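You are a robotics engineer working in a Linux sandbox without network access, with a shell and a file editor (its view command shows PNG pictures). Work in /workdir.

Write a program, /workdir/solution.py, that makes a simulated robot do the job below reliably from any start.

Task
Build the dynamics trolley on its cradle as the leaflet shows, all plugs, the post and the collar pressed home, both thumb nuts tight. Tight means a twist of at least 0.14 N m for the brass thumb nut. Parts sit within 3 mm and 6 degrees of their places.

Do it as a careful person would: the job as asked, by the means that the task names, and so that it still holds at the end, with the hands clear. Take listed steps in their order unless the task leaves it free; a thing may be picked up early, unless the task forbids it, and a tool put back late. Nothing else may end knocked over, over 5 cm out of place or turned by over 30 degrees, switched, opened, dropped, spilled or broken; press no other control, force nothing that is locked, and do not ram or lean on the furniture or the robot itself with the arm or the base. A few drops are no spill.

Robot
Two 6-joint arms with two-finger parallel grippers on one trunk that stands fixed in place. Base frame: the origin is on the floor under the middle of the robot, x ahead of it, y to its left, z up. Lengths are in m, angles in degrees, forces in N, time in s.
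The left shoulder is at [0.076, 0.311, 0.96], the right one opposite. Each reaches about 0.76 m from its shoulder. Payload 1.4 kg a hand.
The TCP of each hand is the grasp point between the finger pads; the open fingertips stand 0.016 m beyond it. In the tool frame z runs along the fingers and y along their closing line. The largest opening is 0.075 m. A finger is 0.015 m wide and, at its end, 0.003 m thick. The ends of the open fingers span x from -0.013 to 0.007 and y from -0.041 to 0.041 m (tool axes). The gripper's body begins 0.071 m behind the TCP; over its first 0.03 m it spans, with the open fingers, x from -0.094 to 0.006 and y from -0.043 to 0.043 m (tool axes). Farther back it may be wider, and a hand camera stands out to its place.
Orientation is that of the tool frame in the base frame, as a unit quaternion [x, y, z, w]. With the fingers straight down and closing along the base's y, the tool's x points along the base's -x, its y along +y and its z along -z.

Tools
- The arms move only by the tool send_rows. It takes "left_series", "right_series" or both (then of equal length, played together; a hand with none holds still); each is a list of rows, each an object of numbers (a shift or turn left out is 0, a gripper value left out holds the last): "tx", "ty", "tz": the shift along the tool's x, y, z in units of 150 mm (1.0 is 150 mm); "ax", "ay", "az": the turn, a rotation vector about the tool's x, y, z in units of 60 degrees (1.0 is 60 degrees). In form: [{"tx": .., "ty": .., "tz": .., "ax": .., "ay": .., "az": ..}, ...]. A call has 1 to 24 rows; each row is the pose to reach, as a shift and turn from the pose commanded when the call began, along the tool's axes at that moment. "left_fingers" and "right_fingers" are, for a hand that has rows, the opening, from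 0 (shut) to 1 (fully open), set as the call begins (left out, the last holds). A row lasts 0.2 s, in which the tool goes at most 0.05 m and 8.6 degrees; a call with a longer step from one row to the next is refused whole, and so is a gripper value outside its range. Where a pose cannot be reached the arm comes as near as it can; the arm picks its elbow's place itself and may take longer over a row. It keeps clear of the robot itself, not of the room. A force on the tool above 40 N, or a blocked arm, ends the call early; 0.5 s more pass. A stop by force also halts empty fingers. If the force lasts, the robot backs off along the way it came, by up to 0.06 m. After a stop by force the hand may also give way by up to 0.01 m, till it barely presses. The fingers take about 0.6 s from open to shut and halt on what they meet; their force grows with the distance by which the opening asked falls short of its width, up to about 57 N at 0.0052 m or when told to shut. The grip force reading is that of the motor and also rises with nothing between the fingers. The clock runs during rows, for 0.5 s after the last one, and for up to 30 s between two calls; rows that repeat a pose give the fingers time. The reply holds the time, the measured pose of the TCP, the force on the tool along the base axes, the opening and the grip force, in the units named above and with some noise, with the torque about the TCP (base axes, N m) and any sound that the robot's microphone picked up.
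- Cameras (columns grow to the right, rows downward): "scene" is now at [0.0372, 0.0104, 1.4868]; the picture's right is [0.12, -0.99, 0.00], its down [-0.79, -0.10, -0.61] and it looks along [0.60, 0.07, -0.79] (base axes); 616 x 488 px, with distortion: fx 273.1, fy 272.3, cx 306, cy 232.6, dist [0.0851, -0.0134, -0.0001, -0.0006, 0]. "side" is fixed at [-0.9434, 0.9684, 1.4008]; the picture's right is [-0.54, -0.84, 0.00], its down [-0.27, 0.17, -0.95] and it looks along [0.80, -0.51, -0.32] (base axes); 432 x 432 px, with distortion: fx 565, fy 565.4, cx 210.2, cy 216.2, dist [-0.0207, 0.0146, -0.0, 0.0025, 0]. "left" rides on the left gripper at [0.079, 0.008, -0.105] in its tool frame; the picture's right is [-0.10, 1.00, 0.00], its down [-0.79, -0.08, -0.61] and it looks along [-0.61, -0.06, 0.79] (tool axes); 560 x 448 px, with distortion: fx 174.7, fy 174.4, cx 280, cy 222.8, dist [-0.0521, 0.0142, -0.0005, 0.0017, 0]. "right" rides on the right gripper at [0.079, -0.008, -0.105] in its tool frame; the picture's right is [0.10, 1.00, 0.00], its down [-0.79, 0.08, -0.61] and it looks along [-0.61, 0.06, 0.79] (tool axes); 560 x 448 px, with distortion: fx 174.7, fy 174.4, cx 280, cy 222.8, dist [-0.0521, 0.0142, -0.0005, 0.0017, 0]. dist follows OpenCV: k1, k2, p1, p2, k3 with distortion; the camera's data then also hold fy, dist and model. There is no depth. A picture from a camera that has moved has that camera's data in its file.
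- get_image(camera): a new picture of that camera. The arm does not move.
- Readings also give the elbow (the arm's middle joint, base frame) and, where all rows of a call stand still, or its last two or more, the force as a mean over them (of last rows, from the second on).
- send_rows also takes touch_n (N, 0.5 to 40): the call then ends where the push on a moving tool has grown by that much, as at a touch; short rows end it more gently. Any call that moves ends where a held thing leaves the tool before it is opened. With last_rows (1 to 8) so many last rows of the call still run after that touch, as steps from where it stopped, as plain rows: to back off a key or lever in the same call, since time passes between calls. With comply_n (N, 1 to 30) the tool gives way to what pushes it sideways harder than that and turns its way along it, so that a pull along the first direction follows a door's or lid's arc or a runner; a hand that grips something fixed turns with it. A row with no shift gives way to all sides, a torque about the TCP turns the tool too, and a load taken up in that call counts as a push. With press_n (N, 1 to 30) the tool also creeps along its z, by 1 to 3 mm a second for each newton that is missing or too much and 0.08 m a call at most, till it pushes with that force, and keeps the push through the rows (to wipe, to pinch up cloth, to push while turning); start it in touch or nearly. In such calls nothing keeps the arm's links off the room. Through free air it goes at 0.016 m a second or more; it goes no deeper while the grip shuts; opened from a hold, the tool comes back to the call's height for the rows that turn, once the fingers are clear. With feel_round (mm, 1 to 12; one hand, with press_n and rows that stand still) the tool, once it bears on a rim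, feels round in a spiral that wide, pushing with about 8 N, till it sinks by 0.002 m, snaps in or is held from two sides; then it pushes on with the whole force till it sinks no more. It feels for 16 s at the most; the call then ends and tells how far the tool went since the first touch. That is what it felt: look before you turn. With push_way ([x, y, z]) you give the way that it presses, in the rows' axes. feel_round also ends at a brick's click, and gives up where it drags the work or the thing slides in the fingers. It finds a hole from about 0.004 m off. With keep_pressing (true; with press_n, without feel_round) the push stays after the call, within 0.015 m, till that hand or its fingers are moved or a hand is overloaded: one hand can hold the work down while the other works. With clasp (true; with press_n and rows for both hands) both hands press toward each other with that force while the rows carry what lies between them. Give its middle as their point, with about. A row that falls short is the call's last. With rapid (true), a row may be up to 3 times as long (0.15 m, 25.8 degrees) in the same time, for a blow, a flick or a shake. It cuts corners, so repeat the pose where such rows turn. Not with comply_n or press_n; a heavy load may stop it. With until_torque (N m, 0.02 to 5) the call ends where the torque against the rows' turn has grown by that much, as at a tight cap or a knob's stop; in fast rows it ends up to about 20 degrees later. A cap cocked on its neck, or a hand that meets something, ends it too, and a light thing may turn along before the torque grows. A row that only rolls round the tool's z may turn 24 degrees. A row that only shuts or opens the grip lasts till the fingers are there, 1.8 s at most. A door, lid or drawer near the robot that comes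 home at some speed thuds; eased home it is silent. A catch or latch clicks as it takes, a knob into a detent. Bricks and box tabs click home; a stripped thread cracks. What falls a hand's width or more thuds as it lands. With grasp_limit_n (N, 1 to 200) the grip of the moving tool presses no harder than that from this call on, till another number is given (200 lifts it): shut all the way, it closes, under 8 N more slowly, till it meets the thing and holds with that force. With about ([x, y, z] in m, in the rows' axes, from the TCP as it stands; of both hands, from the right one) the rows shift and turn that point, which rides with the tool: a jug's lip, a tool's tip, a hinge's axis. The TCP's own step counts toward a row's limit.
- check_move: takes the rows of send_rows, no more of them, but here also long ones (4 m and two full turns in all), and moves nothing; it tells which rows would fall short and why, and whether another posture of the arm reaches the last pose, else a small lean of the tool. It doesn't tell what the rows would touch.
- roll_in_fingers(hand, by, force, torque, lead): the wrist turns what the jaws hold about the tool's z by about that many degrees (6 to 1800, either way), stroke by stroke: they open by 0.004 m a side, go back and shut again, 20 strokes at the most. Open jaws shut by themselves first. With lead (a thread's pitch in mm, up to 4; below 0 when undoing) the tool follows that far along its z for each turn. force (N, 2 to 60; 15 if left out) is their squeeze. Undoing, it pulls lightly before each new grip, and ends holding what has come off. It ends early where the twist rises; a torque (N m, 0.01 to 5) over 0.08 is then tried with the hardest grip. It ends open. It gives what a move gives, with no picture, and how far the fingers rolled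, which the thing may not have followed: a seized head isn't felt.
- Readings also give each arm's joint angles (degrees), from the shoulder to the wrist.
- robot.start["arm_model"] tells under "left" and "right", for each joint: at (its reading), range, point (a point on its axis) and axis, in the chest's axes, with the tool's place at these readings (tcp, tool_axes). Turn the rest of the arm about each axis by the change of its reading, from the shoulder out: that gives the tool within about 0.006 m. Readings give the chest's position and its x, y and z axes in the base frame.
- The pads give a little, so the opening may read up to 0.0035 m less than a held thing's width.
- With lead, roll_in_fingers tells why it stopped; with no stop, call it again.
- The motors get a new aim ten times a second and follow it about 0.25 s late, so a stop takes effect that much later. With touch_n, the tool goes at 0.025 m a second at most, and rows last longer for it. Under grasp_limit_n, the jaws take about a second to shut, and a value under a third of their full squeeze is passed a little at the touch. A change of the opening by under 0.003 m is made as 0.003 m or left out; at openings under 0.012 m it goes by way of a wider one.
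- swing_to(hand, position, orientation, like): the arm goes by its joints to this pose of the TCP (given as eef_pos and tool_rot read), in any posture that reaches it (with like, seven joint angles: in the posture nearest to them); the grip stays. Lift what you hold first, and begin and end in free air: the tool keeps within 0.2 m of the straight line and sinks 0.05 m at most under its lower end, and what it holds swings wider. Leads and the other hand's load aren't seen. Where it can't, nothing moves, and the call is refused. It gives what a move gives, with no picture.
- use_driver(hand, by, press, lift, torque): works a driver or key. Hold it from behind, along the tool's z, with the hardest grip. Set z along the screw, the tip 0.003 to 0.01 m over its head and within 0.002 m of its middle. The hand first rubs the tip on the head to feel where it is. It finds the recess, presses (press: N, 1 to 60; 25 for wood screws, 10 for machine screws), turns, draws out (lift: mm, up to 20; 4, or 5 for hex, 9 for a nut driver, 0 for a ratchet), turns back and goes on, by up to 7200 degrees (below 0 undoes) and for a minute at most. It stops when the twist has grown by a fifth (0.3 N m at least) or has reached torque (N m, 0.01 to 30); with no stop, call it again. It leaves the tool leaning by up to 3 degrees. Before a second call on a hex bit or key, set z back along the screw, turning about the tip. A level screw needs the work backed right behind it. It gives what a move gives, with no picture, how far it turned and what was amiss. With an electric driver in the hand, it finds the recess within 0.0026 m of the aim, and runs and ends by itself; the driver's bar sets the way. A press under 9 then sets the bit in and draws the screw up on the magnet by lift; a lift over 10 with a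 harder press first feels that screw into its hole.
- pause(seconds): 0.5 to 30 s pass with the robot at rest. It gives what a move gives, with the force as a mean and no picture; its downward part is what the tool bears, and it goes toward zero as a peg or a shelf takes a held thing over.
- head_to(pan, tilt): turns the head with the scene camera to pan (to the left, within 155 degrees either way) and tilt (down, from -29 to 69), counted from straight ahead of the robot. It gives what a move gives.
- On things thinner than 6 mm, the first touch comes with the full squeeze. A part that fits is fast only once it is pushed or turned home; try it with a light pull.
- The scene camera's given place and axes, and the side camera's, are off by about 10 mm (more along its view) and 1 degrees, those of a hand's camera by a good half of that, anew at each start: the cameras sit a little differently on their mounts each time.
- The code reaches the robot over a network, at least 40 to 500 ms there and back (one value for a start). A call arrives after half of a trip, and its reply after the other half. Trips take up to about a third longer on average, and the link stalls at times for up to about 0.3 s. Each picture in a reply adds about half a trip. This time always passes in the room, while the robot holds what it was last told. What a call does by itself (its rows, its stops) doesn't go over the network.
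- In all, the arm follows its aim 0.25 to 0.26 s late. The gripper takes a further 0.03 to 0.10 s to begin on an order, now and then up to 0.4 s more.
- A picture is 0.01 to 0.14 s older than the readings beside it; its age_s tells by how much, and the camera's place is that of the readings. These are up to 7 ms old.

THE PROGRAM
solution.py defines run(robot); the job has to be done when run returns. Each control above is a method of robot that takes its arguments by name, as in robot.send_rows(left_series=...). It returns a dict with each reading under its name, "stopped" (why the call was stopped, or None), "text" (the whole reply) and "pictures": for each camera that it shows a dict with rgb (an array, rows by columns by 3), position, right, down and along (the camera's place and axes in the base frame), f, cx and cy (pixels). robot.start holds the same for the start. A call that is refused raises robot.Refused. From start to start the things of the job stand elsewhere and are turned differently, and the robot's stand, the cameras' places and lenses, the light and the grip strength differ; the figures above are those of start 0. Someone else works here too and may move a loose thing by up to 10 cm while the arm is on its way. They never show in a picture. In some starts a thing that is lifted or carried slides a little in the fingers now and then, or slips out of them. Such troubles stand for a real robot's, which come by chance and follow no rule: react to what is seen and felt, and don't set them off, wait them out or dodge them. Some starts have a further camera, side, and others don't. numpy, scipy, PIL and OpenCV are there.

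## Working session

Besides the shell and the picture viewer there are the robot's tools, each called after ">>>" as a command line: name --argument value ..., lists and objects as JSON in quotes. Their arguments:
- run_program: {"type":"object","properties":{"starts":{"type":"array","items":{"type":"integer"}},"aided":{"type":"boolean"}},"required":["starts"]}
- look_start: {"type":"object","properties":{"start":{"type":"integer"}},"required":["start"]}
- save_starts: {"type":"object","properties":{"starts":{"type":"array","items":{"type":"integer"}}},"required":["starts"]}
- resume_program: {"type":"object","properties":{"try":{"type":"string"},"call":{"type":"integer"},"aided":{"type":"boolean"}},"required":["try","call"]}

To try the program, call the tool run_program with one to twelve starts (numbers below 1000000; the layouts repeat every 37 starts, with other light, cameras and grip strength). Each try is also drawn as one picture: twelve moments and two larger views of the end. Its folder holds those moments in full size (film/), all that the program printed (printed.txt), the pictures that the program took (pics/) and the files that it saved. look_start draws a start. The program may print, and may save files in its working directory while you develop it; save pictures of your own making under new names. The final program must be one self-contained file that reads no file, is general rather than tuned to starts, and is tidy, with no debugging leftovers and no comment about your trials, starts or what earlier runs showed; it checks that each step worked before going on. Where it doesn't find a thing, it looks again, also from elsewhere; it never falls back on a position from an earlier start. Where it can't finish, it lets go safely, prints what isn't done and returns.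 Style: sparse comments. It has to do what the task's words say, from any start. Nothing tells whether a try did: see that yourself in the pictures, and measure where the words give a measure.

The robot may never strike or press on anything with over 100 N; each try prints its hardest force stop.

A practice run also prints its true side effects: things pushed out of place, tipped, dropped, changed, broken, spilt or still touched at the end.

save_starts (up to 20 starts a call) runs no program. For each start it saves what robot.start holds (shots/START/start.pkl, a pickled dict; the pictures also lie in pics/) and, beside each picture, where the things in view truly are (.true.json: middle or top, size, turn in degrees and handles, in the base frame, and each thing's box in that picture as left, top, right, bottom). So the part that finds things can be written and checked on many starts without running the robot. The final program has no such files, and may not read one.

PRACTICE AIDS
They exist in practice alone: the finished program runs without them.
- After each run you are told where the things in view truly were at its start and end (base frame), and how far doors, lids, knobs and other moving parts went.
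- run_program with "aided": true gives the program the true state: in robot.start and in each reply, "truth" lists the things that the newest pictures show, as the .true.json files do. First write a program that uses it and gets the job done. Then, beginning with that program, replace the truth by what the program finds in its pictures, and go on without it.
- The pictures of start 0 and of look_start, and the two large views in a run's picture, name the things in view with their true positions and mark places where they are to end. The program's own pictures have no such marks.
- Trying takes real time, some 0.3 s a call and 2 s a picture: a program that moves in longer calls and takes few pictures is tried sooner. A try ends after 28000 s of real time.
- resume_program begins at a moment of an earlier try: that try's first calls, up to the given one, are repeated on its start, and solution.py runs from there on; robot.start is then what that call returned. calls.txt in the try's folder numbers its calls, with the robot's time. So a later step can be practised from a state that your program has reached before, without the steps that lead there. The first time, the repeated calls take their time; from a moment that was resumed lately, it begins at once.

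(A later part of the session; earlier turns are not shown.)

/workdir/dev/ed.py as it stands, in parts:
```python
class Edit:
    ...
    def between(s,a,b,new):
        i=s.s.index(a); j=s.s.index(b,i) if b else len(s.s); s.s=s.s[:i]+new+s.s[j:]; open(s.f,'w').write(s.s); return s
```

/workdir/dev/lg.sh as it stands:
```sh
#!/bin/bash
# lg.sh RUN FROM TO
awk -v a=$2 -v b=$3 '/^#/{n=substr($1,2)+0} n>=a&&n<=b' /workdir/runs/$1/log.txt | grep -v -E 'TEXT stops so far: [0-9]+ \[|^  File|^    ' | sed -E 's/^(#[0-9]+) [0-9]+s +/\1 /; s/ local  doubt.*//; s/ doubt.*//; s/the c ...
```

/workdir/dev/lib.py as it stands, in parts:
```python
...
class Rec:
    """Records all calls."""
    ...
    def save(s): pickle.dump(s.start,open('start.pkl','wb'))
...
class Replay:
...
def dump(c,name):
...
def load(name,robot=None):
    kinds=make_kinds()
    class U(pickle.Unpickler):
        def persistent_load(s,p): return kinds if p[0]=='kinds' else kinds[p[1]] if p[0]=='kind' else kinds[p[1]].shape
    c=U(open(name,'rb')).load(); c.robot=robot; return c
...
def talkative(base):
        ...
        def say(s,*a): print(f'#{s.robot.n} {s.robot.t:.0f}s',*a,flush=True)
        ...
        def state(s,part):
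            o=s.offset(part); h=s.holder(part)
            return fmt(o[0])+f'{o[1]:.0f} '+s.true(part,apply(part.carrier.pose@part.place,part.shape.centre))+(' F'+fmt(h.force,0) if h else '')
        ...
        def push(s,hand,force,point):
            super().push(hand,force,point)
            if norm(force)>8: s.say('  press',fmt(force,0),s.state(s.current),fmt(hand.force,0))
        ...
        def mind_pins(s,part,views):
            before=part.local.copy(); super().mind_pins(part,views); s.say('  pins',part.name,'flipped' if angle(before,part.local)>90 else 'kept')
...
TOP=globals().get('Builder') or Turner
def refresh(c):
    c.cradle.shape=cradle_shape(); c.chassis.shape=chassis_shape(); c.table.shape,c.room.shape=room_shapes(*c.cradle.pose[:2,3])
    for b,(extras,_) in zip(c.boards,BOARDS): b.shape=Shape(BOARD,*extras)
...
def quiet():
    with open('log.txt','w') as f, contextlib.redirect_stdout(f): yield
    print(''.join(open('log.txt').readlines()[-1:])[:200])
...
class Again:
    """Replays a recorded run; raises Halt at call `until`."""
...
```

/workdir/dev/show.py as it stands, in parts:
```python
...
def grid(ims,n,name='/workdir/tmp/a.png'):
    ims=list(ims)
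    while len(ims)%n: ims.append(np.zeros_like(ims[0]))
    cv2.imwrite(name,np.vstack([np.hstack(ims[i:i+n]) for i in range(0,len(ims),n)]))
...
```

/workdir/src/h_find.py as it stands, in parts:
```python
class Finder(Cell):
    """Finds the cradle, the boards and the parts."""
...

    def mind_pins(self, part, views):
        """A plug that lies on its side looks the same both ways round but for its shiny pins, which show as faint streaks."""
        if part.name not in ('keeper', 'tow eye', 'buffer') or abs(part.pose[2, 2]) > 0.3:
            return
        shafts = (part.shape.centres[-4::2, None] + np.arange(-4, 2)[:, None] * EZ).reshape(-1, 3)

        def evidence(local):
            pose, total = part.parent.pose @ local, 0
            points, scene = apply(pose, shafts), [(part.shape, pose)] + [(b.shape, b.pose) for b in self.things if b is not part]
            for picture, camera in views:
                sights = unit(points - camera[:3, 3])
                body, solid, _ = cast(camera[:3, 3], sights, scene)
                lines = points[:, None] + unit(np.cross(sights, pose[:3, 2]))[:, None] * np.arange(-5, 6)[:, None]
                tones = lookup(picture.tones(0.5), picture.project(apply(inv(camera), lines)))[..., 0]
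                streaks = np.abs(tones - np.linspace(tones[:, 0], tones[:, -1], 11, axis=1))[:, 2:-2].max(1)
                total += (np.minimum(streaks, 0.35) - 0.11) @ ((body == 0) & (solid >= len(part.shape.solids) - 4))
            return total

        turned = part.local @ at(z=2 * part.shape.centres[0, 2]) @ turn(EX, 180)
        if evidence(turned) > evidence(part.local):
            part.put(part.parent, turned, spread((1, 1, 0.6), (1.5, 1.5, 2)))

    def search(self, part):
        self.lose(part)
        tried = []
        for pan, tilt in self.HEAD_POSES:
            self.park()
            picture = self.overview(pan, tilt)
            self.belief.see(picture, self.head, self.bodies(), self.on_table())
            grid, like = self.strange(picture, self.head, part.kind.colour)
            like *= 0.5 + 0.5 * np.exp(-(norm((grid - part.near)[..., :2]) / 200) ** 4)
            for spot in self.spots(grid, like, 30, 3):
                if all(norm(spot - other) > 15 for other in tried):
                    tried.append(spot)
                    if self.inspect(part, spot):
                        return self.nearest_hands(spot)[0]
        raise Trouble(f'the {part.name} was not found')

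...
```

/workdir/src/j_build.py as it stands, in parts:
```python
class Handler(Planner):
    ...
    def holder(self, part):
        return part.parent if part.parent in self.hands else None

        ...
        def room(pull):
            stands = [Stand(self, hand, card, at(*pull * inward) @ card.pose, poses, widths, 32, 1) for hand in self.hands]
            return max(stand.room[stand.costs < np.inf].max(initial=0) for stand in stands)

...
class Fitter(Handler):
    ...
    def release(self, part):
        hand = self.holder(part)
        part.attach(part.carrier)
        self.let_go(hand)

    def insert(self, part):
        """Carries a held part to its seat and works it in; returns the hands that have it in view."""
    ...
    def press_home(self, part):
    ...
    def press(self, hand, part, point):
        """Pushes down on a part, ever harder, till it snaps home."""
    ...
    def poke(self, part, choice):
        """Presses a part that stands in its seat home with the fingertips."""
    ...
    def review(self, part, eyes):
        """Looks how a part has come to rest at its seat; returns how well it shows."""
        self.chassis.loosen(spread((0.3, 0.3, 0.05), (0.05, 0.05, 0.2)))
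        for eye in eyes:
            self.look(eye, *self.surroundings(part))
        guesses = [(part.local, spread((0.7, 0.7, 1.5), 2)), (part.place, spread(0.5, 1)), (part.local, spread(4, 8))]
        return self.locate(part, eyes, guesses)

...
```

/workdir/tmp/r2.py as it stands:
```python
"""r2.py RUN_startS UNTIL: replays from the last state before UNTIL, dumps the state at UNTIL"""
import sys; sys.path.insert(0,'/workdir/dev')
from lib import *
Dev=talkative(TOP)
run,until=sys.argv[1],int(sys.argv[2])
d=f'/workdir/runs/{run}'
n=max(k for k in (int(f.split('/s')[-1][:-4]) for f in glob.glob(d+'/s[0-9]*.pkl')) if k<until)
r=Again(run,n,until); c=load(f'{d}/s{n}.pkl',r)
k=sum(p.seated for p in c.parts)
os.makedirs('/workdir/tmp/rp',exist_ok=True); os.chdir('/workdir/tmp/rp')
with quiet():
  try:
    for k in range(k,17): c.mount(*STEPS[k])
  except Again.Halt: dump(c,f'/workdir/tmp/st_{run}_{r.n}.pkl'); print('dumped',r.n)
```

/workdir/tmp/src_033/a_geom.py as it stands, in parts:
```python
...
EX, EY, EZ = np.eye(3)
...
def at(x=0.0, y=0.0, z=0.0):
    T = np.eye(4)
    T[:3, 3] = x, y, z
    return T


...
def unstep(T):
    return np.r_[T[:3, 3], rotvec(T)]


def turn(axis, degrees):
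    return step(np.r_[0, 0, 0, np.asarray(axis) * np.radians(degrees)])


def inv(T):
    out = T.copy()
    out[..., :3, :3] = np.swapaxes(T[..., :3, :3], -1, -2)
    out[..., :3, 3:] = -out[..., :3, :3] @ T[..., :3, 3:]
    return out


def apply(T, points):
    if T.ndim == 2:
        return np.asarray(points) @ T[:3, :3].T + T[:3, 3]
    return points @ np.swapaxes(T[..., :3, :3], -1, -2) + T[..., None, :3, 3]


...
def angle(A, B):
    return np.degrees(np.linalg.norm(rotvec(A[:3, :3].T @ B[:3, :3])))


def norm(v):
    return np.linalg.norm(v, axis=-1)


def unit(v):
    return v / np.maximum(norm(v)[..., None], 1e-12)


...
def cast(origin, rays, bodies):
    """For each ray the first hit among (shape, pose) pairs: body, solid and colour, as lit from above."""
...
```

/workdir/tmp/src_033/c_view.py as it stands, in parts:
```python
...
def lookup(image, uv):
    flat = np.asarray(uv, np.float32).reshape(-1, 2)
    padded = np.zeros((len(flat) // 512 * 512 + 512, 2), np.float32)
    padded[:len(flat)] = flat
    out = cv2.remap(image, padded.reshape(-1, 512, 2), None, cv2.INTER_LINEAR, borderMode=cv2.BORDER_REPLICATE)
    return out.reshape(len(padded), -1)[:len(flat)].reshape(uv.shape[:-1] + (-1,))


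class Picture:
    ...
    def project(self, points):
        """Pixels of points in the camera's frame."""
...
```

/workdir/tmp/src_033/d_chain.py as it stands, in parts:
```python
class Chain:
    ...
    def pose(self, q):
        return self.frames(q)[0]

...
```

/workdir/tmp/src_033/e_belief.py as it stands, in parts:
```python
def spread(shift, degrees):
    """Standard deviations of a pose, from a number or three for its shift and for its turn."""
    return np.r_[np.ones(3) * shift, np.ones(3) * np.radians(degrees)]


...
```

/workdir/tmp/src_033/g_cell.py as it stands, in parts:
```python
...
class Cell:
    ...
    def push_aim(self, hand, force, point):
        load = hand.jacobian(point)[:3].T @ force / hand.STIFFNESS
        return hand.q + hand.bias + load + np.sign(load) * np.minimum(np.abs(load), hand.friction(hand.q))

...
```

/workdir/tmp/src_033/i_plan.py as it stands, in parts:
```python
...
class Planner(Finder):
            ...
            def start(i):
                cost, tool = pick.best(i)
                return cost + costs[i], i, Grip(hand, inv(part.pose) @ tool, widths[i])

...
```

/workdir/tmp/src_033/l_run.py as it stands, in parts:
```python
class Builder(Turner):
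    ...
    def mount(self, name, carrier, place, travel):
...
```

```bash
cd /workdir/tmp; export SRC=/workdir/tmp/src_033 OMP_NUM_THREADS=1; (python3 r2.py 033_start125 1225 & python3 r2.py 033_start113 1328; wait); unset SRC; cd ..; cat > tmp/e40.py <<'EOF'
from ed import *
e=Edit('j')
e.between("    def press(self, hand, part, point):","    def poke(self, part, choice):",'''    def press(self, hand, part, point):
        """Pushes down on a part, ever harder, till it snaps home. Rocking frees it if it is wedged."""
        outward = unit((point - hand.chain.points[0]) * (1, 1, 0))

        def is_borne(force):
            # The arm counts as blocked when its aim lies too deep; a push that leans outward needs less depth.
            aim = self.push_aim(hand, force, point)
            depth = unstep(inv(hand.chain.pose(hand.q)) @ hand.chain.pose(aim))
            return norm(depth[:3]) < 215 and np.degrees(norm(depth[3:])) < 35 and hand.chain.room(aim, 19) > 1

        with contextlib.suppress(Trouble):
            for size, rock in ((11, 0), (15, 0), (15, 3), (15, -3), (19, 0), (19, 4), (19, -4), (22, 0), (25, 0), (25, 5), (25, -5), (28, 0)):
                forces = [size * (slant * outward - EZ) + rock * np.cross(EZ, outward) for slant in (0, 0.12, 0.25, -0.15)]
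                force = next(filter(is_borne, forces), None)
                if force is None or part.snapped or norm(hand.force) > 35:
                    break
                self.push(hand, force, point)
        for size in (1.5, 0):
            self.push(hand, -size * EZ, point)

''')
EOF
PYTHONPATH=dev python3 tmp/e40.py; sed -n '/def press(/,/def poke/p' src/j_build.py | tail -8
cat > solution.py <<'EOF'
import sys; sys.path.insert(0,'/workdir/dev')
from lib import *
Dev=talkative(TOP)
def run(robot):
    post=robot.start['time_s']>2300
    n=1225 if post else 1328
    r=Rec(robot,n); c=load(f'/workdir/tmp/st_033_start{125 if post else 113}_{n}.pkl',r); refresh(c)
    p=c.current
    with quiet():
        try:
            h=c.holder(p)
            if post:
                c.press_home(p); c.release(p)
                if not p.snapped: c.review(p,[h]); c.poke(p,0)
                c.say('END',p.snapped,c.state(p))
            else:
                c.press_home(p); c.release(p); c.review(p,[h])
                class P(type(p)):
                    snapped=property(lambda s:False,lambda s,v:None)
                p.__class__=P
                c.poke(p,0); c.say('END',c.state(p))
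        except Exception: traceback.print_exc(file=sys.stdout)
    r.save()
EOF
```

```text
dumped 1225

dumped 1328

                force = next(filter(is_borne, forces), None)
                if force is None or part.snapped or norm(hand.force) > 35:
                    break
                self.push(hand, force, point)
        for size in (1.5, 0):
            self.push(hand, -size * EZ, point)

    def poke(self, part, choice):
```

>>> resume_program --try "033_start125" --call 1225 --aided true

```text
start 125: the program ran to its end; ended at 2551 s after 35 calls; force stops 0; side effects: none; picture: runs/034_start125/film.png
truly, at the start (base frame, m): wheel set middle [0.506, 0.447, 0.785], turned -96.0 degrees; wheel set middle [0.497, 0.369, 0.785], turned -96.0 degrees; ballast block middle [0.614, 0.419, 0.772], turned -96.0 degrees; trolley deck middle [0.672, 0.352, 0.779], turned -96.0 degrees; brass mass middle [0.538, -0.191, 0.776], turned -172.0 degrees; brass mass middle [0.548, -0.27, 0.776], turned -172.0 degrees; red mass middle [0.559, -0.35, 0.777], turned -172.0 degrees; timing card middle [0.682, -0.252, 0.789], turned -82.0 degrees; axle keeper middle [0.459, 0.292, 0.764], turned -96.0 degrees; brass thumb nut middle [0.463, -0.196, 0.769], turned -172.0 degrees; axle keeper middle [0.518, 0.286, 0.764], turned -96.0 degrees; brass thumb nut middle [0.471, -0.261, 0.769], turned -172.0 degrees; mass post middle [0.486, -0.365, 0.778], turned -172.0 degrees; grip collar middle [0.479, -0.315, 0.769], turned -172.0 degrees; card clip middle [0.606, -0.177, 0.773], turned -82.0 degrees; red buffer middle [0.628, -0.335, 0.766], turned -82.0 degrees
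truly, at the end (base frame, m): wheel set middle [0.589, -0.038, 0.786], turned 90.0 degrees; wheel set middle [0.589, 0.138, 0.786], turned -90.0 degrees; ballast block middle [0.589, 0.05, 0.789], turned -90.0 degrees; trolley deck middle [0.589, 0.051, 0.812], turned -89.0 degrees; brass mass middle [0.538, -0.191, 0.776], turned -172.0 degrees; brass mass middle [0.549, -0.27, 0.776], turned -172.0 degrees; red mass middle [0.559, -0.349, 0.777], turned -172.0 degrees; timing card middle [0.682, -0.252, 0.789], turned -82.0 degrees; axle keeper middle [0.589, 0.138, 0.792], turned -90.0 degrees; brass thumb nut middle [0.589, 0.102, 0.818], turned -134.0 degrees; axle keeper middle [0.588, -0.038, 0.792], turned -90.0 degrees; brass thumb nut middle [0.588, -0.002, 0.818], turned -162.0 degrees; mass post middle [0.589, 0.051, 0.836], turned -131.0 degrees; grip collar middle [0.479, -0.315, 0.769], turned -172.0 degrees; card clip middle [0.606, -0.176, 0.773], turned -82.0 degrees; red buffer middle [0.588, -0.079, 0.795], turned -90.0 degrees
#1260 2551s END True [2.0 1.4 6.8]3 T[0.4 2.1 0.3]/1
```

>>> resume_program --try "033_start113" --call 1328 --aided true

```text
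start 113: the program ran to its end; ended at 2175 s after 35 calls; force stops 0; side effects: none; picture: runs/035_start113/film.png
truly, at the start (base frame, m): wheel set middle [0.524, 0.461, 0.785], turned -93.0 degrees; wheel set middle [0.519, 0.384, 0.785], turned -93.0 degrees; ballast block middle [0.632, 0.439, 0.772], turned -93.0 degrees; trolley deck middle [0.694, 0.375, 0.779], turned -93.0 degrees; brass mass middle [0.499, -0.173, 0.776], turned 176.0 degrees; brass mass middle [0.493, -0.253, 0.776], turned 176.0 degrees; red mass middle [0.488, -0.333, 0.777], turned 176.0 degrees; timing card middle [0.628, -0.262, 0.789], turned -94.0 degrees; axle keeper middle [0.484, 0.305, 0.764], turned -93.0 degrees; brass thumb nut middle [0.424, -0.163, 0.769], turned 176.0 degrees; axle keeper middle [0.544, 0.301, 0.764], turned -93.0 degrees; brass thumb nut middle [0.42, -0.228, 0.769], turned 176.0 degrees; mass post middle [0.413, -0.333, 0.778], turned 176.0 degrees; grip collar middle [0.416, -0.283, 0.769], turned 176.0 degrees; card clip middle [0.569, -0.173, 0.773], turned -94.0 degrees; red buffer middle [0.559, -0.332, 0.766], turned -94.0 degrees
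truly, at the end (base frame, m): wheel set middle [0.587, -0.038, 0.786], turned -90.0 degrees; wheel set middle [0.589, 0.138, 0.786], turned -90.0 degrees; ballast block middle [0.588, 0.05, 0.789], turned -91.0 degrees; trolley deck middle [0.588, 0.05, 0.812], turned -90.0 degrees; brass mass middle [0.588, 0.05, 0.823], turned -166.0 degrees; brass mass middle [0.588, 0.05, 0.83], turned -149.0 degrees; red mass middle [0.589, 0.051, 0.839], turned -149.0 degrees; timing card middle [0.628, -0.261, 0.789], turned -94.0 degrees; axle keeper middle [0.589, 0.137, 0.792], turned -90.0 degrees; brass thumb nut middle [0.589, 0.101, 0.818], turned -141.0 degrees; axle keeper middle [0.587, -0.038, 0.792], turned -90.0 degrees; brass thumb nut middle [0.588, -0.003, 0.818], turned 169.0 degrees; mass post middle [0.588, 0.05, 0.836], turned 164.0 degrees; grip collar middle [0.416, -0.283, 0.769], turned 176.0 degrees; card clip middle [0.588, 0.14, 0.827], turned 90.0 degrees; red buffer middle [0.587, -0.08, 0.795], turned -90.0 degrees
#1363 2175s END [-0.7 0.5 0.5]1 T[-3.1 0.6 0.4]/0
```

```bash
cd /workdir; cut -c1-170 runs/034_start125/log.txt; echo; cut -c1-170 runs/035_start113/log.txt
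```

```text
#1228 2489s   press [0 0 -11] [-3.5 -1.5 1.1]1 T[1.8 4.5 7.4]/6 F[-0 -1 16] [-0 -1 16]
#1229 2490s   press [0 0 -15] [-5.7 -3.1 -3.1]2 T[1.8 4.5 7.4]/6 F[-2 -1 22] [-2 -1 22]
#1230 2492s   press [-2 3 -15] [-8.1 1.1 -3.3]2 T[1.8 4.5 7.4]/6 F[-3 -6 21] [-3 -6 21]
#1231 2493s   press [2 -3 -15] [-3.6 -5.9 -3.4]2 T[1.8 4.5 7.4]/6 F[-3 1 23] [-3 1 23]
#1232 2495s   press [2 1 -19] [-6.7 -4.8 -10.4]3 T[1.8 4.5 7.4]/6 F[-3 -1 26] [-3 -1 26]
#1233 2496s   press [-0 5 -19] [-10.1 0.8 -10.8]2 T[1.8 4.5 7.4]/6 F[-5 -8 26] [-5 -8 26]
#1234 2498s   press [4 -2 -19] [-4.6 -7.6 -11.0]2 T[1.8 4.5 7.4]/6 F[-6 -0 27] [-6 -0 27]
#1235 2500s   press [5 3 -22] [-6.4 -4.7 -11.9]2 T[1.8 4.5 6.4]/5 F[-10 -5 30] [-10 -5 30]
#1238 2504s   locate r 0.43 moved [0.2 1.6 -0.1][0.5 -0.1 -0.1] T[0.6 3.0 -0.3]/5 
#1238 2504s HOME post False [1.5 1.6 6.7]1 T[1.8 4.4 6.4]/5 F[3 3 2]
#1241 2509s   look r cradle 0.58
#1241 2509s   locate r 0.46 moved [0.4 0.3 0.1][1.5 -0.6 0.1] T[-0.9 2.1 -0.4]/3 
#1241 2509s REVIEW post 0.46 [2.0 1.5 6.8]3 T[0.4 3.2 6.3]/3
#1241 2509s POKE post
#1245 2524s   look l cradle 0.61 post 0.00
#1251 2536s   press [0 0 -11] [2.0 1.4 6.8]3 T[1.4 2.1 5.3]/4 [-1 -0 15]
#1252 2537s   press [0 0 -15] [2.0 1.4 6.8]3 T[1.4 2.1 4.3]/4 [-1 -1 22]
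#1253 2539s   press [1 3 -15] [2.0 1.4 6.8]3 T[1.4 2.1 4.3]/4 [-3 -3 22]
#1254 2540s   press [-1 -3 -15] [2.0 1.4 6.8]3 T[0.4 1.1 4.3]/3 [-2 4 22]
#1255 2542s   press [0 0 -19] [2.0 1.4 6.8]3 T[0.4 0.1 4.3]/3 [-2 1 25]
#1256 2543s    TEXT heard: snap [-1.7 -2.9 26.2]
#1256 2543s   press [2 4 -19] [2.0 1.4 6.8]3 T[0.4 2.1 -0.7]/1 [-2 -3 26]
#1260 2551s END True [2.0 1.4 6.8]3 T[0.4 2.1 0.3]/1

#1331 2130s   press [0 0 -11] [-5.6 -2.4 -2.7]1 T[-5.3 0.2 4.6]/1 F[-2 0 16] [-2 0 16]
#1332 2131s   press [0 0 -15] [-8.9 -0.6 -10.5]2 T[-5.3 0.2 1.6]/3 F[1 0 19] [1 0 19]
#1333 2133s   press [1 3 -15] [-8.7 2.9 -12.2]2 T[-5.3 0.2 1.6]/3 F[-2 -3 22] [-2 -3 22]
#1334 2134s   press [-1 -3 -15] [-10.4 -4.6 -12.6]2 T[-5.3 0.2 1.6]/3 F[-1 3 22] [-1 3 22]
#1335 2135s   press [5 -1 -19] [-10.8 -2.5 -16.5]2 T[-5.3 0.2 1.6]/3 F[-4 2 24] [-4 2 24]
#1336 2136s   press [6 2 -19] [-9.5 2.9 -17.0]2 T[-5.3 0.2 1.6]/3 F[-7 -1 25] [-7 -1 25]
#1337 2138s   press [3 -5 -19] [-10.8 -5.1 -16.5]2 T[-4.3 0.2 1.6]/3 F[-6 6 26] [-6 6 26]
#1340 2141s   locate l 0.51 moved [0.1 0.8 0.4][1.0 -0.0 -0.1] T[-2.8 -0.1 0.9]/3 
#1340 2141s HOME clip False [-1.6 0.4 0.6]0 T[-4.3 0.3 1.6]/3 F[-5 2 3]
#1343 2144s   look l cradle 0.59
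#1343 2144s   locate l 0.81 moved [0.2 0.0 -0.3][-0.3 -0.6 -0.4] T[-2.6 0.1 1.1]/3 
#1343 2144s REVIEW clip 0.81 [-1.6 0.5 0.4]1 T[-4.2 0.4 1.4]/3
#1343 2144s POKE clip
#1345 2150s   look l cradle 0.62 clip 0.83
#1347 2154s    TEXT heard: snap [-2.2 -0.1 3.7]
#1348 2156s   press [0 0 -11] [-0.7 0.5 0.5]1 T[-3.1 0.6 0.4]/1 [0 -0 16]
#1349 2157s   press [0 0 -15] [-0.7 0.5 0.5]1 T[-3.1 0.6 0.4]/1 [-3 1 21]
#1350 2158s   press [1 3 -15] [-0.7 0.5 0.5]1 T[-3.1 1.6 0.4]/1 [-4 -2 23]
#1351 2159s   press [-1 -3 -15] [-0.7 0.5 0.5]1 T[-3.1 0.6 0.4]/1 [-1 3 23]
#1352 2160s   press [0 0 -19] [-0.7 0.5 0.5]1 T[-3.1 0.6 0.4]/1 [-2 1 25]
#1353 2161s   press [1 4 -19] [-0.7 0.5 0.5]1 T[-3.1 0.6 0.4]/1 [-3 -3 28]
#1354 2163s   press [-1 -4 -19] [-0.7 0.5 0.5]1 T[-3.1 0.6 0.4]/1 [-2 4 26]
#1355 2164s   press [0 0 -22] [-0.7 0.5 0.5]1 T[-3.1 0.6 0.4]/1 [-6 2 30]
#1356 2165s   press [0 0 -25] [-0.7 0.5 0.5]1 T[-3.1 0.6 0.4]/1 [-3 1 34]
#1357 2166s   press [1 5 -25] [-0.7 0.5 0.5]1 T[-3.1 0.6 0.4]/1 [-5 -3 34]
#1358 2167s   press [-1 -5 -25] [-0.7 0.5 0.5]1 T[-3.1 0.6 0.4]/1 [-3 4 33]
#1359 2168s   press [3 -1 -28] [-0.7 0.5 0.5]1 T[-3.1 0.6 0.4]/1 [-9 3 37]
#1363 2175s END [-0.7 0.5 0.5]1 T[-3.1 0.6 0.4]/0
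```

```bash
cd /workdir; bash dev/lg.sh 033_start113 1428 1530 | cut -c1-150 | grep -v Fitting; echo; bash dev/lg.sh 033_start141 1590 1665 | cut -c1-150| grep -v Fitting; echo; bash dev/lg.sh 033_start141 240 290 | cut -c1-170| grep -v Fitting
```

```text
#1428 DONE 15 collar
#1428 SHIFT [-70 5 0]
#1430 look r board 0.76 card 0.88
#1432 look r board 0.76 card 9.00
#1437 closed 23.2/24.0 [-0.3 0.5 -0.9][-0.1 0.2 0.1]
#1444 look r board 0.73 card 0.78
#1444 SHIFTED [-2.8 -63.6 -0.1][0 0 1.3] off [-2.3 -62.8 -1.2][0.1 0.1 1.3]
#1444 PLAN card 11.4 [('r', 2, 20), ('l', 2, 60)] 1s
#1447 look r board 0.73 card 0.58
#1451 look r board 0.73 card 0.64
#1459 settle 3.41 in 4
#1459 closed 19.1/2.0 [0 3.9 -2.8][0 0.1 -0.2]
#1459 TROUBLE Trouble the right fingers do not get to the card close_on59<grasp76<pick_up17<bring48<fit119
#1466 look r board 0.66 card 0.64
#1468 look r board 0.66 card 0.59
#1468 pins card kept
#1468 PLAN card 11.6 [('r', 2, 21), ('l', 2, 59)] 1s
#1471 look r board 0.69 card 0.60
#1474 look r board 0.70 card 0.66
#1477 settle 1.02 in 3
#1482 settle 9.07 in 4
#1482 closed 19.1/2.0 [1.2 6.5 -7.3][-1.2 -0.4 -0.5]
#1482 TROUBLE Trouble the right fingers do not get to the card close_on59<grasp76<pick_up17<bring48<fit119
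#1489 look r board 0.61 card 0.68
#1491 look r board 0.57 card 0.69
#1491 pins card kept
#1491 PLAN card 11.0 [('r', 2, 19), ('l', 2, 61)] 1s
#1493 look r board 0.63 card 0.55
#1496 look r board 0.64 card 0.57
#1499 settle 2.00 in 3
#1504 settle 5.91 in 4
#1504 closed 19.1/2.0 [1.5 2.6 4.4][-0.8 0.7 0.2]
#1504 TROUBLE Trouble the right fingers do not get to the card close_on59<grasp76<pick_up17<bring48<fit119
#1510 look r board 0.64 card 0.67
#1512 look r board 0.66 card 0.79
#1512 pins card kept
#1512 PLAN card 12.7 [('r', 2, 20), ('l', 2, 60)] 1s
#1514 look r board 0.64 card 0.56
#1517 look r board 0.65 card 0.54
#1522 settle 2.05 in 4
#1523 closed 0.7/2.0 [-2.3 0.2 -4.1][-0.4 -0.4 0.1]
#1524 look r board 0.64 card 0.66

#1593 settle 1.42 in 4
#1594 closed 23.5/24.0 [1.0 0.7 1.3][-0.4 0.3 0.2]
#1600 look r board 0.73 card 0.81
#1600 SHIFTED [4.2 -73.7 -0.1][0 0 0.3] off [6.8 -70.1 -1.9][0.2 0.2 0.5]
#1600 PLAN card 16.9 [('l', 2, 70), ('r', 2, 150), ('l', 2, 40)] 1s
#1603 look l board 0.78 card 0.78
#1606 look l board 0.78 card 0.73
#1613 settle 8.82 in 4
#1613 closed 12.7/2.0 [-8.3 -0.8 3.0][0.1 -1.5 1.5]
#1613 TROUBLE Trouble the left fingers do not get to the card close_on59<grasp76<pick_up17<bring48<fit119
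#1621 look r board 0.67 card 0.83
#1623 look r board 0.64 card 0.79
#1623 pins card kept
#1623 PLAN card 17.8 [('l', 2, 60), ('r', 2, 179), ('l', 2, 40)] 1s
#1627 look l board 0.76 card 0.61
#1629 look l board 0.74 card 0.64
#1632 settle 3.89 in 3
#1637 settle 5.73 in 4
#1637 closed 12.7/2.0 [-1.8 -3.6 2.9][1.2 -0.1 0.6]
#1637 TROUBLE Trouble the left fingers do not get to the card close_on59<grasp76<pick_up17<bring48<fit119
#1645 look r board 0.68 card 0.84
#1647 look r board 0.65 card 0.74
#1647 pins card kept
#1647 PLAN card 17.8 [('l', 2, 60), ('r', 2, 178), ('l', 2, 40)] 0s
#1651 look l board 0.73 card 0.66
#1654 settle 2.16 in 3
#1656 look l board 0.73 card 0.79
#1663 settle 1.54 in 4
#1664 closed 1.1/2.0 [-5.3 1.3 -2.6][-0.4 0.9 0.5]
#1665 look l board 0.75 card 0.59

#241 closed 13.2/14.0 [-0.2 0.2 -1.0][-0.1 -0.2 -0.3]
#242 look l keeper 0.61 keeper 0.61
#243 look r keeper 0.70 keeper 0.70
#247 locate rl 0.67 moved [-1.0 -0.3 -0.2][0.3 -0.1 -0.2] T[-1.4 0 0.1]/162 
#252 locate rl 0.69 moved [-0.3 0.5 0.3][1.0 1.6 1.7] T[-0.7 -1.7 -0.2]/30 
#257 locate rl 0.66 moved [-0.1 -0.1 -0.1][0 -0.2 -0.1] T[-1.7 -1.5 0.3]/30 
#259 TEXT left hand out of reach, approached as far as the arm can: row 1 (row 1: the arm would meet the other arm; short by 0.007 m and 1.0 degrees) [1.7 0.8 0.7]
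#259 FOLLOW [23.4 40.6 71.9 57.0 76.8 63.6] [-0.4 -0.6 -1.7 2.4 -0.1 -0.2]
#259 closed 47.0/39.6 [-1.8 -2.5 -11.6][0 0.2 -0.1]
#259 TROUBLE Trouble the left arm fell short send132<follow145<slide160<advance52<close_on56<hand_over166<bring53<fit119
#264 PLAN keeper 6.1 [('r', 14, 63), ('l', 40, 15)] 1s
#268 locate rl 0.69 moved [0 0.2 0.1][0.3 0.5 1.0] T[-0.9 -1.0 -0.4]/32 
#271 locate rl 0.69 moved [-0.1 0 -0.1][0.3 0 -0.2] T[-1.1 -1.5 -0.4]/32 
#272 TEXT left hand out of reach, approached as far as the arm can: row 1 (row 1: the arm would meet the other arm; short by 0.005 m and 0 degrees) [-1.8 -2.3 0.9]
#272 FOLLOW [23.0 41.2 71.4 57.0 75.8 62.6] [-0.7 -1.4 -1.8 3.5 -0.3 -0.5]
#272 closed 47.0/39.6 [-1.0 -0.6 -19.0][0.1 0.5 -0.3]
#272 TROUBLE Trouble the left arm fell short send132<follow145<slide160<advance52<close_on56<hand_over166<bring53<fit119
#286 look r cradle 0.51 keeper 0.65
#288 look r cradle 0.65 keeper 0.66
#288 pins keeper kept
#288 PLAN keeper 7.0 [('r', 14, 21), ('l', 40, 69)] 1s
#290 look r cradle 0.49 keeper 0.76
```

```bash
cd /workdir && cat src/i_plan.py; bash dev/lg.sh 033_start120 470 530 | cut -c1-150
```

```text
Grip = collections.namedtuple('Grip', 'hand pose width')
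PAD = np.array([(x, 0, z) for x in np.arange(-9.7, 5.6) for z in np.arange(-9.5, 16) if x > -4.5 - (16 - z)])
TIPS = np.array([(-4.7, 0, 16), (5.8, 0, 16)])
PLAY = 7.0


def make_grips(kind):
    """Tool poses in the part's frame with their widths, costs that grow as the hold gets poorer, and a thinned choice."""
    grips = []
    for frame, half, axes in kind.holds:
        for k, degrees, flip in itertools.product(map('xyz'.index, axes), range(0, 360, 10), BOTH):
            closing = flip * np.eye(3)[k]
            ahead = turn(np.eye(3)[k], degrees)[:3, :3] @ np.eye(3)[k - 1]
            facing = np.eye(4)
            facing[:3, :3] = np.c_[np.cross(closing, ahead), closing, ahead]
            reach = np.abs(ahead) @ half
            depths = np.arange(min(reach + 2.5, 13), max(3 - reach, -13), -0.5)
            points = hand_points('left', 2 * half[k] + 4)
            points = points[(points[:, 2] > -25) | (np.arange(len(points)) % 5 == 0)]
            for aside in (1, -2, -5, 4) if len(depths) else ():
                tools = facing @ np.array([at(aside, 0, depth - 16) for depth in depths])
                deepest = bisect.bisect(tools, False, key=lambda T: kind.shape.distance(apply(frame @ T, points), 3).min() > 1.2)
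                for n, T in enumerate(tools[deepest::5 if reach < 9 else 7]):
                    pad = apply(T, PAD)
                    pad = pad[(np.abs(pad) <= np.maximum(half, 2.5)).all(1)]
                    if len(pad) >= 17 and kind.shape.distance(apply(frame @ T, points), 3).min() > 1.2:
                        lever = np.cross(apply(frame, pad.mean(0)) - kind.shape.centre, frame[:3, k])
                        cost = 70 / len(pad) + 0.025 * norm(lever * (1, 1, 1 if kind.flips else 0.3)) + 0.05 * abs(aside - 1)
                        grips.append((frame @ T, 2 * half[k], cost, degrees % 30 == 0 and aside == 1 and n % 2 == 0))
    return tuple(map(np.array, zip(*grips)))


def stand_off(part, grip, back=-EZ):
    """How far the hand has to back away from a grip, along a direction in its own frame, to be clear of the part."""
    points = hand_points(grip.hand.name, 0)
    return next((d for d in range(18, 75, 4) if part.shape.distance(apply(grip.pose, points + d * back), 4).min() >= 4), 75)


class Stand:
    """How well a hand, with each of some grips, gets at a part in a given pose."""

    def __init__(self, cell, hand, part, pose, grips, widths, lift, strain, rocked=False):
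        self.cell, self.hand, self.part, self.widths = cell, hand, part, widths
        self.lifts = np.array([at(z=z) for z in np.arange(0, lift + 8, 8.0)])
        self.tools = pose @ part.kind.same @ grips[:, None]
        room = np.minimum(hand.room(self.tools), hand.room(self.lifts[-1] @ self.tools))
        for x, y in itertools.product(BOTH, BOTH) if rocked and part.kind.corner.any() else ():
            room = np.minimum(room, hand.room(self.lifts[-1] @ pose @ part.kind.rocked(x, y) @ inv(pose) @ self.tools) + 3)
        lean = np.degrees(np.arccos(np.clip(-self.tools[..., 2, 2], -1, 1)))
        q = np.nan_to_num(np.degrees(hand.joints(self.tools)))
        # A leaning tool and a stretched arm both make the hand soft and clumsy.
        costs = strain * ((lean / 40) ** 2 + 0.006 * np.maximum(60 - q[..., 2], 0) ** 2) + np.abs(q[..., 5]) / 300
        costs += 0.12 * np.maximum(16 - room, 0) + np.maximum(5 - room, 0)
        self.costs, self.room = np.where((room > -2) & (lean < 82), costs, np.inf), room
        i, s = np.nonzero(self.costs < np.inf)
        if len(i):
            gaps = cell.gaps(self.tools[i, s], hand_points(hand.name, widths[i] + PLAY, False), 5, [part])
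            self.costs[i, s] += np.where(gaps > 0, 0.1 * (5 - gaps), np.inf)
        self.checked = np.zeros(self.costs.shape, bool)

    def best(self, i):
        """The cost and the tool's pose for one grip, after a close check of the clearance."""
        while True:
            s = self.costs[i].argmin()
            if self.checked[i, s] or self.costs[i, s] == np.inf:
                return self.costs[i, s], self.tools[i, s]
            points = hand_points(self.hand.name, self.widths[i] + PLAY)
            gap = self.cell.gaps(self.lifts @ self.tools[i, s], points, 5, [self.part]).min()
            self.costs[i, s] += 0.1 * (5 - gap) ** 2 + 6 * max(1.3 - gap, 0) if gap > 0 else np.inf
            self.checked[i, s] = True

    def choice(self, extra, count):
        """The best grips here, no two alike."""
        found = []
        for i in np.argsort(self.costs.min(1) + extra):
            if len(found) >= count or self.costs[i].min() == np.inf:
                break
            unlike = np.abs(self.tools[found, 0, :3] - self.tools[i, 0, :3]) * (25, 25, 25, 1)
            if (unlike.max((1, 2)) > 5.5).all() and self.best(i)[0] < np.inf:
                found.append(i)
        return found


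class Planner(Finder):
    """Chooses the grips that bring a part to its seat, from hand to hand if need be."""

    HANDOVER = 3.0

    def plan(self, part, holding=None, whim=0.0):
        """Returns a cost and the grips in turn. holding is the grip in which the part already is; whim varies the choice."""
        kind, seat = part.kind, part.carrier.pose @ part.place
        poses, widths, costs, plain = kind.grips
        costs = costs + whim * self.belief.random.random(len(costs))
        if holding:
            poses, widths = np.r_[poses, [holding.pose]], np.r_[widths, holding.width]
            costs, plain = np.r_[costs, 0], np.r_[plain, False]
        strain = 1.5 if kind.pressed else 1.0
        seats = {h: Stand(self, h, part, seat, poses, widths, part.travel + 10, strain, True) for h in self.hands}
        queue, order, starts, best = [], itertools.count(), {}, (np.inf, None)
        if holding:
            best = seats[holding.hand].best(len(poses) - 1)[0], [holding]
            starts[holding.hand] = [(0.0, len(poses) - 1, holding)]
        for hand in () if holding else self.hands:
            pick = Stand(self, hand, part, part.pose, poses, widths, 24, 0.5)

            def start(i):
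                cost, tool = pick.best(i)
                return cost + costs[i], i, Grip(hand, inv(part.pose) @ tool, widths[i])

            floor = pick.costs.min(1) + seats[hand].costs.min(1) + costs
            for i in np.argsort(floor):
                if floor[i] < best[0] and start(i)[0] + seats[hand].best(i)[0] < best[0]:
                    best = start(i)[0] + seats[hand].best(i)[0], [start(i)[2]]
            if best[0] > self.HANDOVER + 2:
                starts[hand] = [start(i) for i in pick.choice(costs, 70)]
        if best[0] < self.HANDOVER + 2:
            return best
        ends = {h: seats[h].choice(costs, 70) for h in self.hands}
        least = {h: min([seats[h].best(i)[0] + costs[i] for i in ends[h]], default=np.inf) for h in self.hands}
        rest = {h: self.HANDOVER + min(least[self.other(h)], least[h] + self.HANDOVER + 0.4) for h in self.hands}
        for hand, options in starts.items():
            for cost, i, grip in options:
                heapq.heappush(queue, (cost + rest[hand], next(order), cost, i, [grip], False))
        middle = np.flatnonzero(plain & (costs < 1.6))
        same = kind.same[::2] if kind.round else kind.same
        done = set()
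        while queue and queue[0][0] < best[0] and len(done) < 150:
            _, _, cost, i, chain, last = heapq.heappop(queue)
            grip = chain[-1]
            if not last and (grip.hand, i) in done:
                continue
            if len(chain) > 1 and (self.hands_gap(*chain[-2:]) < 2.5 or self.meeting(part, *chain[-2:]) is None):
                continue
            if last:
                return cost, chain
            done.add((grip.hand, i))
            taker = self.other(grip.hand)
            others = np.union1d(middle if len(chain) < 3 else [], ends[taker]).astype(int)
            tools = same @ poses[others, None]
            gaps = self.rough_gaps(grip, taker, tools, widths[others])
            for n, j in enumerate(others):
                for s in np.argsort(-gaps[n])[:3]:
                    if gaps[n, s] > 2.5:
                        total = cost + self.HANDOVER + costs[j] + 0.15 * (8 - gaps[n, s])
                        longer = chain + [Grip(taker, tools[n, s], widths[j])]
                        if j in ends[taker]:
                            whole = total + seats[taker].best(j)[0]
                            heapq.heappush(queue, (whole, next(order), whole, j, longer, True))
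                        if len(chain) < 3:
                            heapq.heappush(queue, (total + rest[taker], next(order), total, j, longer, False))
        return best

    @staticmethod
    def rough_gaps(grip, taker, tools, widths):
        """Distances between a hand that grips and the other hand at many poses."""
        gaps = np.full(tools.shape[:2], -1.0)
        n, s = np.nonzero(tools[..., :3, 2] @ grip.pose[:3, 2] < 0.6)
        shape = hand_shape(grip.hand.name, round(grip.width + PLAY / 2))
        for fine, stride in ((False, 1), (True, 7)):
            if len(n):
                points = hand_points(taker.name, widths[n] + PLAY / 2, fine)[:, ::stride]
                gaps[n, s] = shape.distance(apply(inv(grip.pose) @ tools[n, s], points), 8).min(1)
                n, s = n[gaps[n, s] > 2.5], s[gaps[n, s] > 2.5]
        return gaps

    @staticmethod
    def hands_gap(first, second):
        """The least distance between two hands on one part, as either opens and backs away."""
        backing, least = np.array([at(z=-z) for z in (0, 10, 22, 40)]), 8
        for one, two in ((first, second), (second, first)):
            points = apply(inv(one.pose) @ two.pose @ backing, hand_points(two.hand.name, two.width + PLAY))
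            least = min(least, hand_shape(one.hand.name, round(one.width)).distance(points, 8).min())
            if least < 2.5:
                break
        return least

    def meeting(self, part, giver, taker):
        """A pose of the part over the free table at which both hands hold it at ease, or None."""
        random = np.random.default_rng(1)
        poses = np.tile(np.eye(4), (2500, 1, 1))
        poses[:, :3, :3] = Rotation.random(len(poses), random).as_matrix()
        poses[:, :3, 3] = random.uniform((-170, -60, 130), (-100, 60, 260), (len(poses), 3)) + self.cradle.pose[:3, 3] * (1, 0.5, 1)
        room = np.minimum(giver.hand.room(poses @ giver.pose), taker.hand.room(poses @ taker.pose))
        good = np.flatnonzero(room > 10)
        poses, room = poses[good], room[good]
        for grip in (giver, taker) if len(good) else ():
            room = np.minimum(room, grip.hand.room(poses @ grip.pose @ at(z=-25 - stand_off(part, grip))))
        for k in np.argsort(0.05 * poses[:, 2, 3] - np.minimum(room, 28))[:25]:
            tools = [poses[k] @ grip.pose for grip in (giver, taker)]
            free = min(self.gaps(T, hand_points(grip.hand.name, 75), 25, [part]) for T, grip in zip(tools, (giver, taker)))
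            joints = giver.hand.joints(tools[0]), taker.hand.joints(tools[1])
            if room[k] > 10 and free >= 25 and self.arms_gap(giver.hand, *joints, 30, links_only=True) >= 20:
                return poses[k]
        return None
#476 swept 15 [-0.4 -1.2 6.9]1 T[-1.3 -4.6 8.7]/2 F[1 1 2]
#478 gauge 6.5 [-2.5 0.8 1.4]1 T[-2.3 -4.6 5.7]/2 F[-2 -1 8]
#478 ENTER buffer True [-2.5 0.8 1.4]1 T[-2.3 -4.6 5.7]/2 F[-2 -1 8] lean 21
#481 press [0 0 -11] [-4.5 1.4 -3.7]1 T[-2.3 -4.6 4.7]/2 F[-3 -2 14] [-3 -2 14]
#482 press [0 0 -15] [-6.2 1.6 -8.6]2 T[-2.3 -4.6 1.7]/3 F[-2 -1 19] [-2 -1 19]
#483 press [0 0 -19] [-8.4 1.4 -12.7]2 T[-2.3 -4.6 1.7]/3 F[2 1 25] [2 1 25]
#484 press [0 0 -22] [-10.6 0.6 -18.9]3 T[-2.3 -4.6 1.7]/3 F[4 0 28] [4 0 28]
#485 press [0 0 -25] [-11.2 0.6 -21.1]3 T[-2.3 -4.6 1.7]/3 F[-1 -0 32] [-1 -0 32]
#486 press [0 0 -28] [-11.6 0.7 -22.8]3 T[-2.3 -4.6 0.7]/3 F[0 -0 36] [0 -0 36]
#489 locate r 0.66 moved [-0.1 -0.6 1.2][0.3 0.5 0.3] T[-0.4 -4.5 -1.5]/3 
#489 HOME buffer False [-1.7 -0.1 2.1]1 T[-2.2 -4.6 0.7]/3 F[-1 -1 0]
#492 look r cradle 0.56
#492 locate r 0.69 moved [0.3 -2.3 2.2][-2.9 -2.2 -2.9] T[2.8 -4.5 -3.9]/3 
#492 REVIEW buffer 0.69 [-4.0 -0.4 4.3]5 T[-1.6 -4.7 0.8]/3
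#492 TROUBLE Trouble the buffer is not home confirm568<fit121
Fitting the buffer, attempt 1: the buffer is not home.
#496 look r cradle 0.50 buffer 0.69
#499 look r cradle 0.58 buffer 0.81
#499 pins buffer kept
#500 look r cradle 0.57
#500 locate r 0.77 moved [0.1 0.2 -0.2][-0.5 0.2 -0.1] T[-2.1 -5.5 0.2]/3 
#500 REVIEW buffer 0.77 [0.1 0.1 1.1]3 T[-2.0 -5.5 1.2]/3
#500 POKE buffer
#502 look r cradle 0.45 buffer 0.75
#509 press [0 0 -11] [0.1 -0.1 0.9]3 T[-2.2 -5.3 1.3]/3 [-0 -0 14]
#510 TEXT heard: snap [-2.9 -1.2 18.9]
#510 press [0 0 -15] [0.1 -0.1 0.9]3 T[-1.2 -5.3 0.3]/0 [-3 -1 19]
#514 DONE 6 buffer
#514 PLAN deck 5.2 [('l', 26, 40)] 2s
#516 look l board 0.86 deck 0.63
#519 look l board 0.83 deck 0.55
#522 settle 1.15 in 3
#524 closed 24.3/25.6 [-0.6 1.0 0.1][-0.1 -0.1 0]
#525 look l board 0.86 deck 0.48
```

```bash
cd /workdir && sed -n '/^def cast/,/^$/p;/^class Solid/,/^class Shape/p' src/a_geom.py | head -70; cat > tmp/e41.py <<'EOF'
from ed import *
e=Edit('h')
e.between("    def mind_pins(self, part, views):","    def search(self, part):",'''    def mind_pins(self, part, views):
        """A loose plug's block looks the same several ways round. Its shiny pins and eye, which show as faint streaks, tell which."""
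        if part.name not in ('keeper', 'tow eye', 'buffer') or part.pose[2, 2] > 0.97:
            return
        shape, turns = part.shape, [np.eye(4), turn(EX, 180)]
        wires = [(middle + z * EZ, EZ) for middle in shape.centres[-4::2] for z in range(-4, 2)]
        if part.name == 'tow eye':
            wires += [(shape.centres[1] + 6 * R[:3, 0], R[:3, 1]) for R in (turn(EZ, a) for a in range(80, 281, 20))]
            turns = [T @ turn(EY, a) for T in turns for a in range(0, 360, 90)]
        places, ways = np.array(wires).swapaxes(0, 1)

        def evidence(local):
            pose, total = part.parent.pose @ local, 0
            if apply(pose, shape.corners)[:, 2].min() < apply(part.pose, shape.corners)[:, 2].min() - 2:
                return -np.inf
            points, scene = apply(pose, places), [(shape, pose)] + [(b.shape, b.pose) for b in self.things if b is not part]
            for picture, camera in views:
                sights = unit(points - camera[:3, 3])
                body, solid, _ = cast(camera[:3, 3], sights, scene)
                lines = points[:, None] + unit(np.cross(sights, ways @ pose[:3, :3].T))[:, None] * np.arange(-5, 6)[:, None]
                tones = lookup(picture.tones(0.5), picture.project(apply(inv(camera), lines)))[..., 0]
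                streaks = np.abs(tones - np.linspace(tones[:, 0], tones[:, -1], 11, axis=1))[:, 2:-2].max(1)
                clear = (body == 0) & (solid > 0) & (np.abs(tones[:, 0] - tones[:, -1]) < 0.3)
                total += (np.minimum(streaks, 0.35) - 0.11) @ clear
            return total

        best = max((part.local @ at(*shape.centres[0]) @ T @ at(*-shape.centres[0]) for T in turns), key=evidence)
        if angle(best, part.local) > 45:
            part.put(part.parent, best, spread((1, 1, 0.6), (1.5, 1.5, 2)))

''')
EOF
PYTHONPATH=dev python3 tmp/e41.py
cat > tmp/t41.py <<'EOF'
import sys; sys.path.insert(0,'/workdir/dev')
from lib import *
Dev=talkative(TOP)
run='033_start126'; d=f'/workdir/runs/{run}'
r=Again(run,544,575); c=load(f'{d}/s544.pkl',r)
os.chdir('/workdir/tmp/rp')
def mp(s,part,views):
    pickle.dump([(p,cam) for p,cam in views],open('/workdir/tmp/v126.pkl','wb')); dump(s,'/workdir/tmp/st126.pkl'); raise Again.Halt
Finder.mind_pins=mp
with quiet():
  try: c.mount(*STEPS[5])
  except Again.Halt: print('ok',r.n)
EOF
cd tmp; SRC=/workdir/tmp/src_033 OMP_NUM_THREADS=1 python3 t41.py
cat > t42.py <<'EOF'
import sys; sys.path.insert(0,'/workdir/dev')
from lib import *
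Dev=talkative(TOP)
c=load('/workdir/tmp/st126.pkl'); views=pickle.load(open('/workdir/tmp/v126.pkl','rb')); p=c.current
import builtins,lib
def mx(it,key=None,**k):
    it=list(it); print([round(float(key(x)),2) for x in it]); return builtins.max(it,key=key)
lib.max=mx
Finder.mind_pins(c,p,views); del lib.max
ims=[]
for pic,cam in views:
    u,v=pic.project(apply(inv(cam),p.middle)).astype(int); S=8
    im=cv2.resize(np.clip(pic.rgb[v-35:v+35,u-35:u+35,::-1],0,255).astype(np.uint8),None,fx=S,fy=S,interpolation=cv2.INTER_CUBIC)
    pts=[p.shape.centres[1]+6*turn(EZ,a)[:3,0] for a in range(80,281,20)]+[m+z*EZ for m in p.shape.centres[-4::2] for z in range(-4,2)]
    for q in (pic.project(apply(inv(cam)@p.pose,np.array(pts)))-(u-35,v-35)+.5)*S: cv2.circle(im,tuple(int(x) for x in q),2,(0,0,255),-1)
    ims.append(im)
grid(ims,2)
EOF
OMP_NUM_THREADS=1 python3 t42.py
```

```text
class Solid:
    """A convex piece of one colour. Colour None hides what lies behind it.

    A shiny piece mirrors its surroundings; shade tells by how much light and shadow may change its tone."""

    def __init__(self, corners, colour, drawn=True, hard=True, shiny=False, shade=0.0):
        self.corners = np.array(corners, float)
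        self.colour, self.shiny, self.shade = colour, shiny, shade
        self.drawn = drawn and colour is not None
        self.hard = hard
        self.hull = ConvexHull(self.corners)
        eq = self.hull.equations
        self.planes = eq[np.unique(eq.round(5) + 0.0, axis=0, return_index=True)[1]]

    def edges(self):
        """Corner pairs with the normals of the two faces that meet there."""
        hull = self.hull
        for a, (simplex, others) in enumerate(zip(hull.simplices, hull.neighbors)):
            for k, b in enumerate(others):
                n, m = hull.equations[a, :3], hull.equations[b, :3]
                if a < b and n @ m < 0.9999:
                    yield simplex[k - 1], simplex[k - 2], n, m


def box(x, y, z, colour, **kw):
    """Each extent is a pair of bounds or a half width."""
    spans = [(-s, s) if np.isscalar(s) else s for s in (x, y, z)]
    return Solid(list(itertools.product(*spans)), colour, **kw)


def rod(axis, centre, span, radius, colour, tip=None, **kw):
    """A cylinder or cone along axis 0, 1 or 2; centre gives the two other coordinates."""
    a = np.linspace(0, 2 * np.pi, 32 if radius > 8 else 20, endpoint=False)
    ring = np.c_[np.cos(a), np.sin(a)]
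    ends = zip(span, (radius, radius if tip is None else tip))
    return Solid(np.vstack([np.insert(ring * r + centre, axis, h, 1) for h, r in ends]), colour, **kw)


def hole(x, y, z, radius, colour):
    return rod(2, (x, y), (z - 0.1, z + 0.05), radius, colour, hard=False)


class Shape:
def cast(origin, rays, bodies):
    """For each ray the first hit among (shape, pose) pairs: body, solid and colour, as lit from above."""
    depth = np.full(len(rays), np.inf)
    body, solid = np.full((2, len(rays)), -1)
    colour = np.full((len(rays), 3), -1.0)
    for b, (shape, T) in enumerate(bodies):
        o = (origin - T[:3, 3]) @ T[:3, :3]
        c = shape.centre - o
        chosen = np.arange(len(rays))
        if c @ c > shape.radius ** 2:
            chosen = np.flatnonzero(rays @ (T[:3, :3] @ c) > np.sqrt(c @ c - shape.radius ** 2))
            if not len(chosen):
                continue
        d = rays[chosen] @ T[:3, :3]
        c = shape.centres - o
        reach = (c * c).sum(1) - shape.radii ** 2
        near = c @ d.T > np.where(reach > 0, np.sqrt(np.abs(reach)), -np.inf)[:, None]
        for k in np.flatnonzero(near.any(1)):
            planes = shape.solids[k].planes
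            rate = planes[:, :3] @ d[near[k]].T
            t = -(planes[:, :3] @ o + planes[:, 3])[:, None] / np.where(rate == 0, 1e-12, rate)
            entries = np.where(rate < 0, t, -np.inf)
            enter = entries.max(0)
            i = chosen[near[k]]
            hit = (enter > 0) & (enter < np.where(rate < 0, np.inf, t).min(0)) & (enter < depth[i])
            i, light = i[hit], 0.79 + 0.28 * (planes[entries[:, hit].argmax(0), :3] @ T[2, :3])
            depth[i], body[i], solid[i], colour[i] = enter[hit], b, k, shape.colours[k] * light[:, None]
ok 574

[1.85, -2.3, -0.43, 3.41, -2.61, 1.59, 4.17, -0.62]
```

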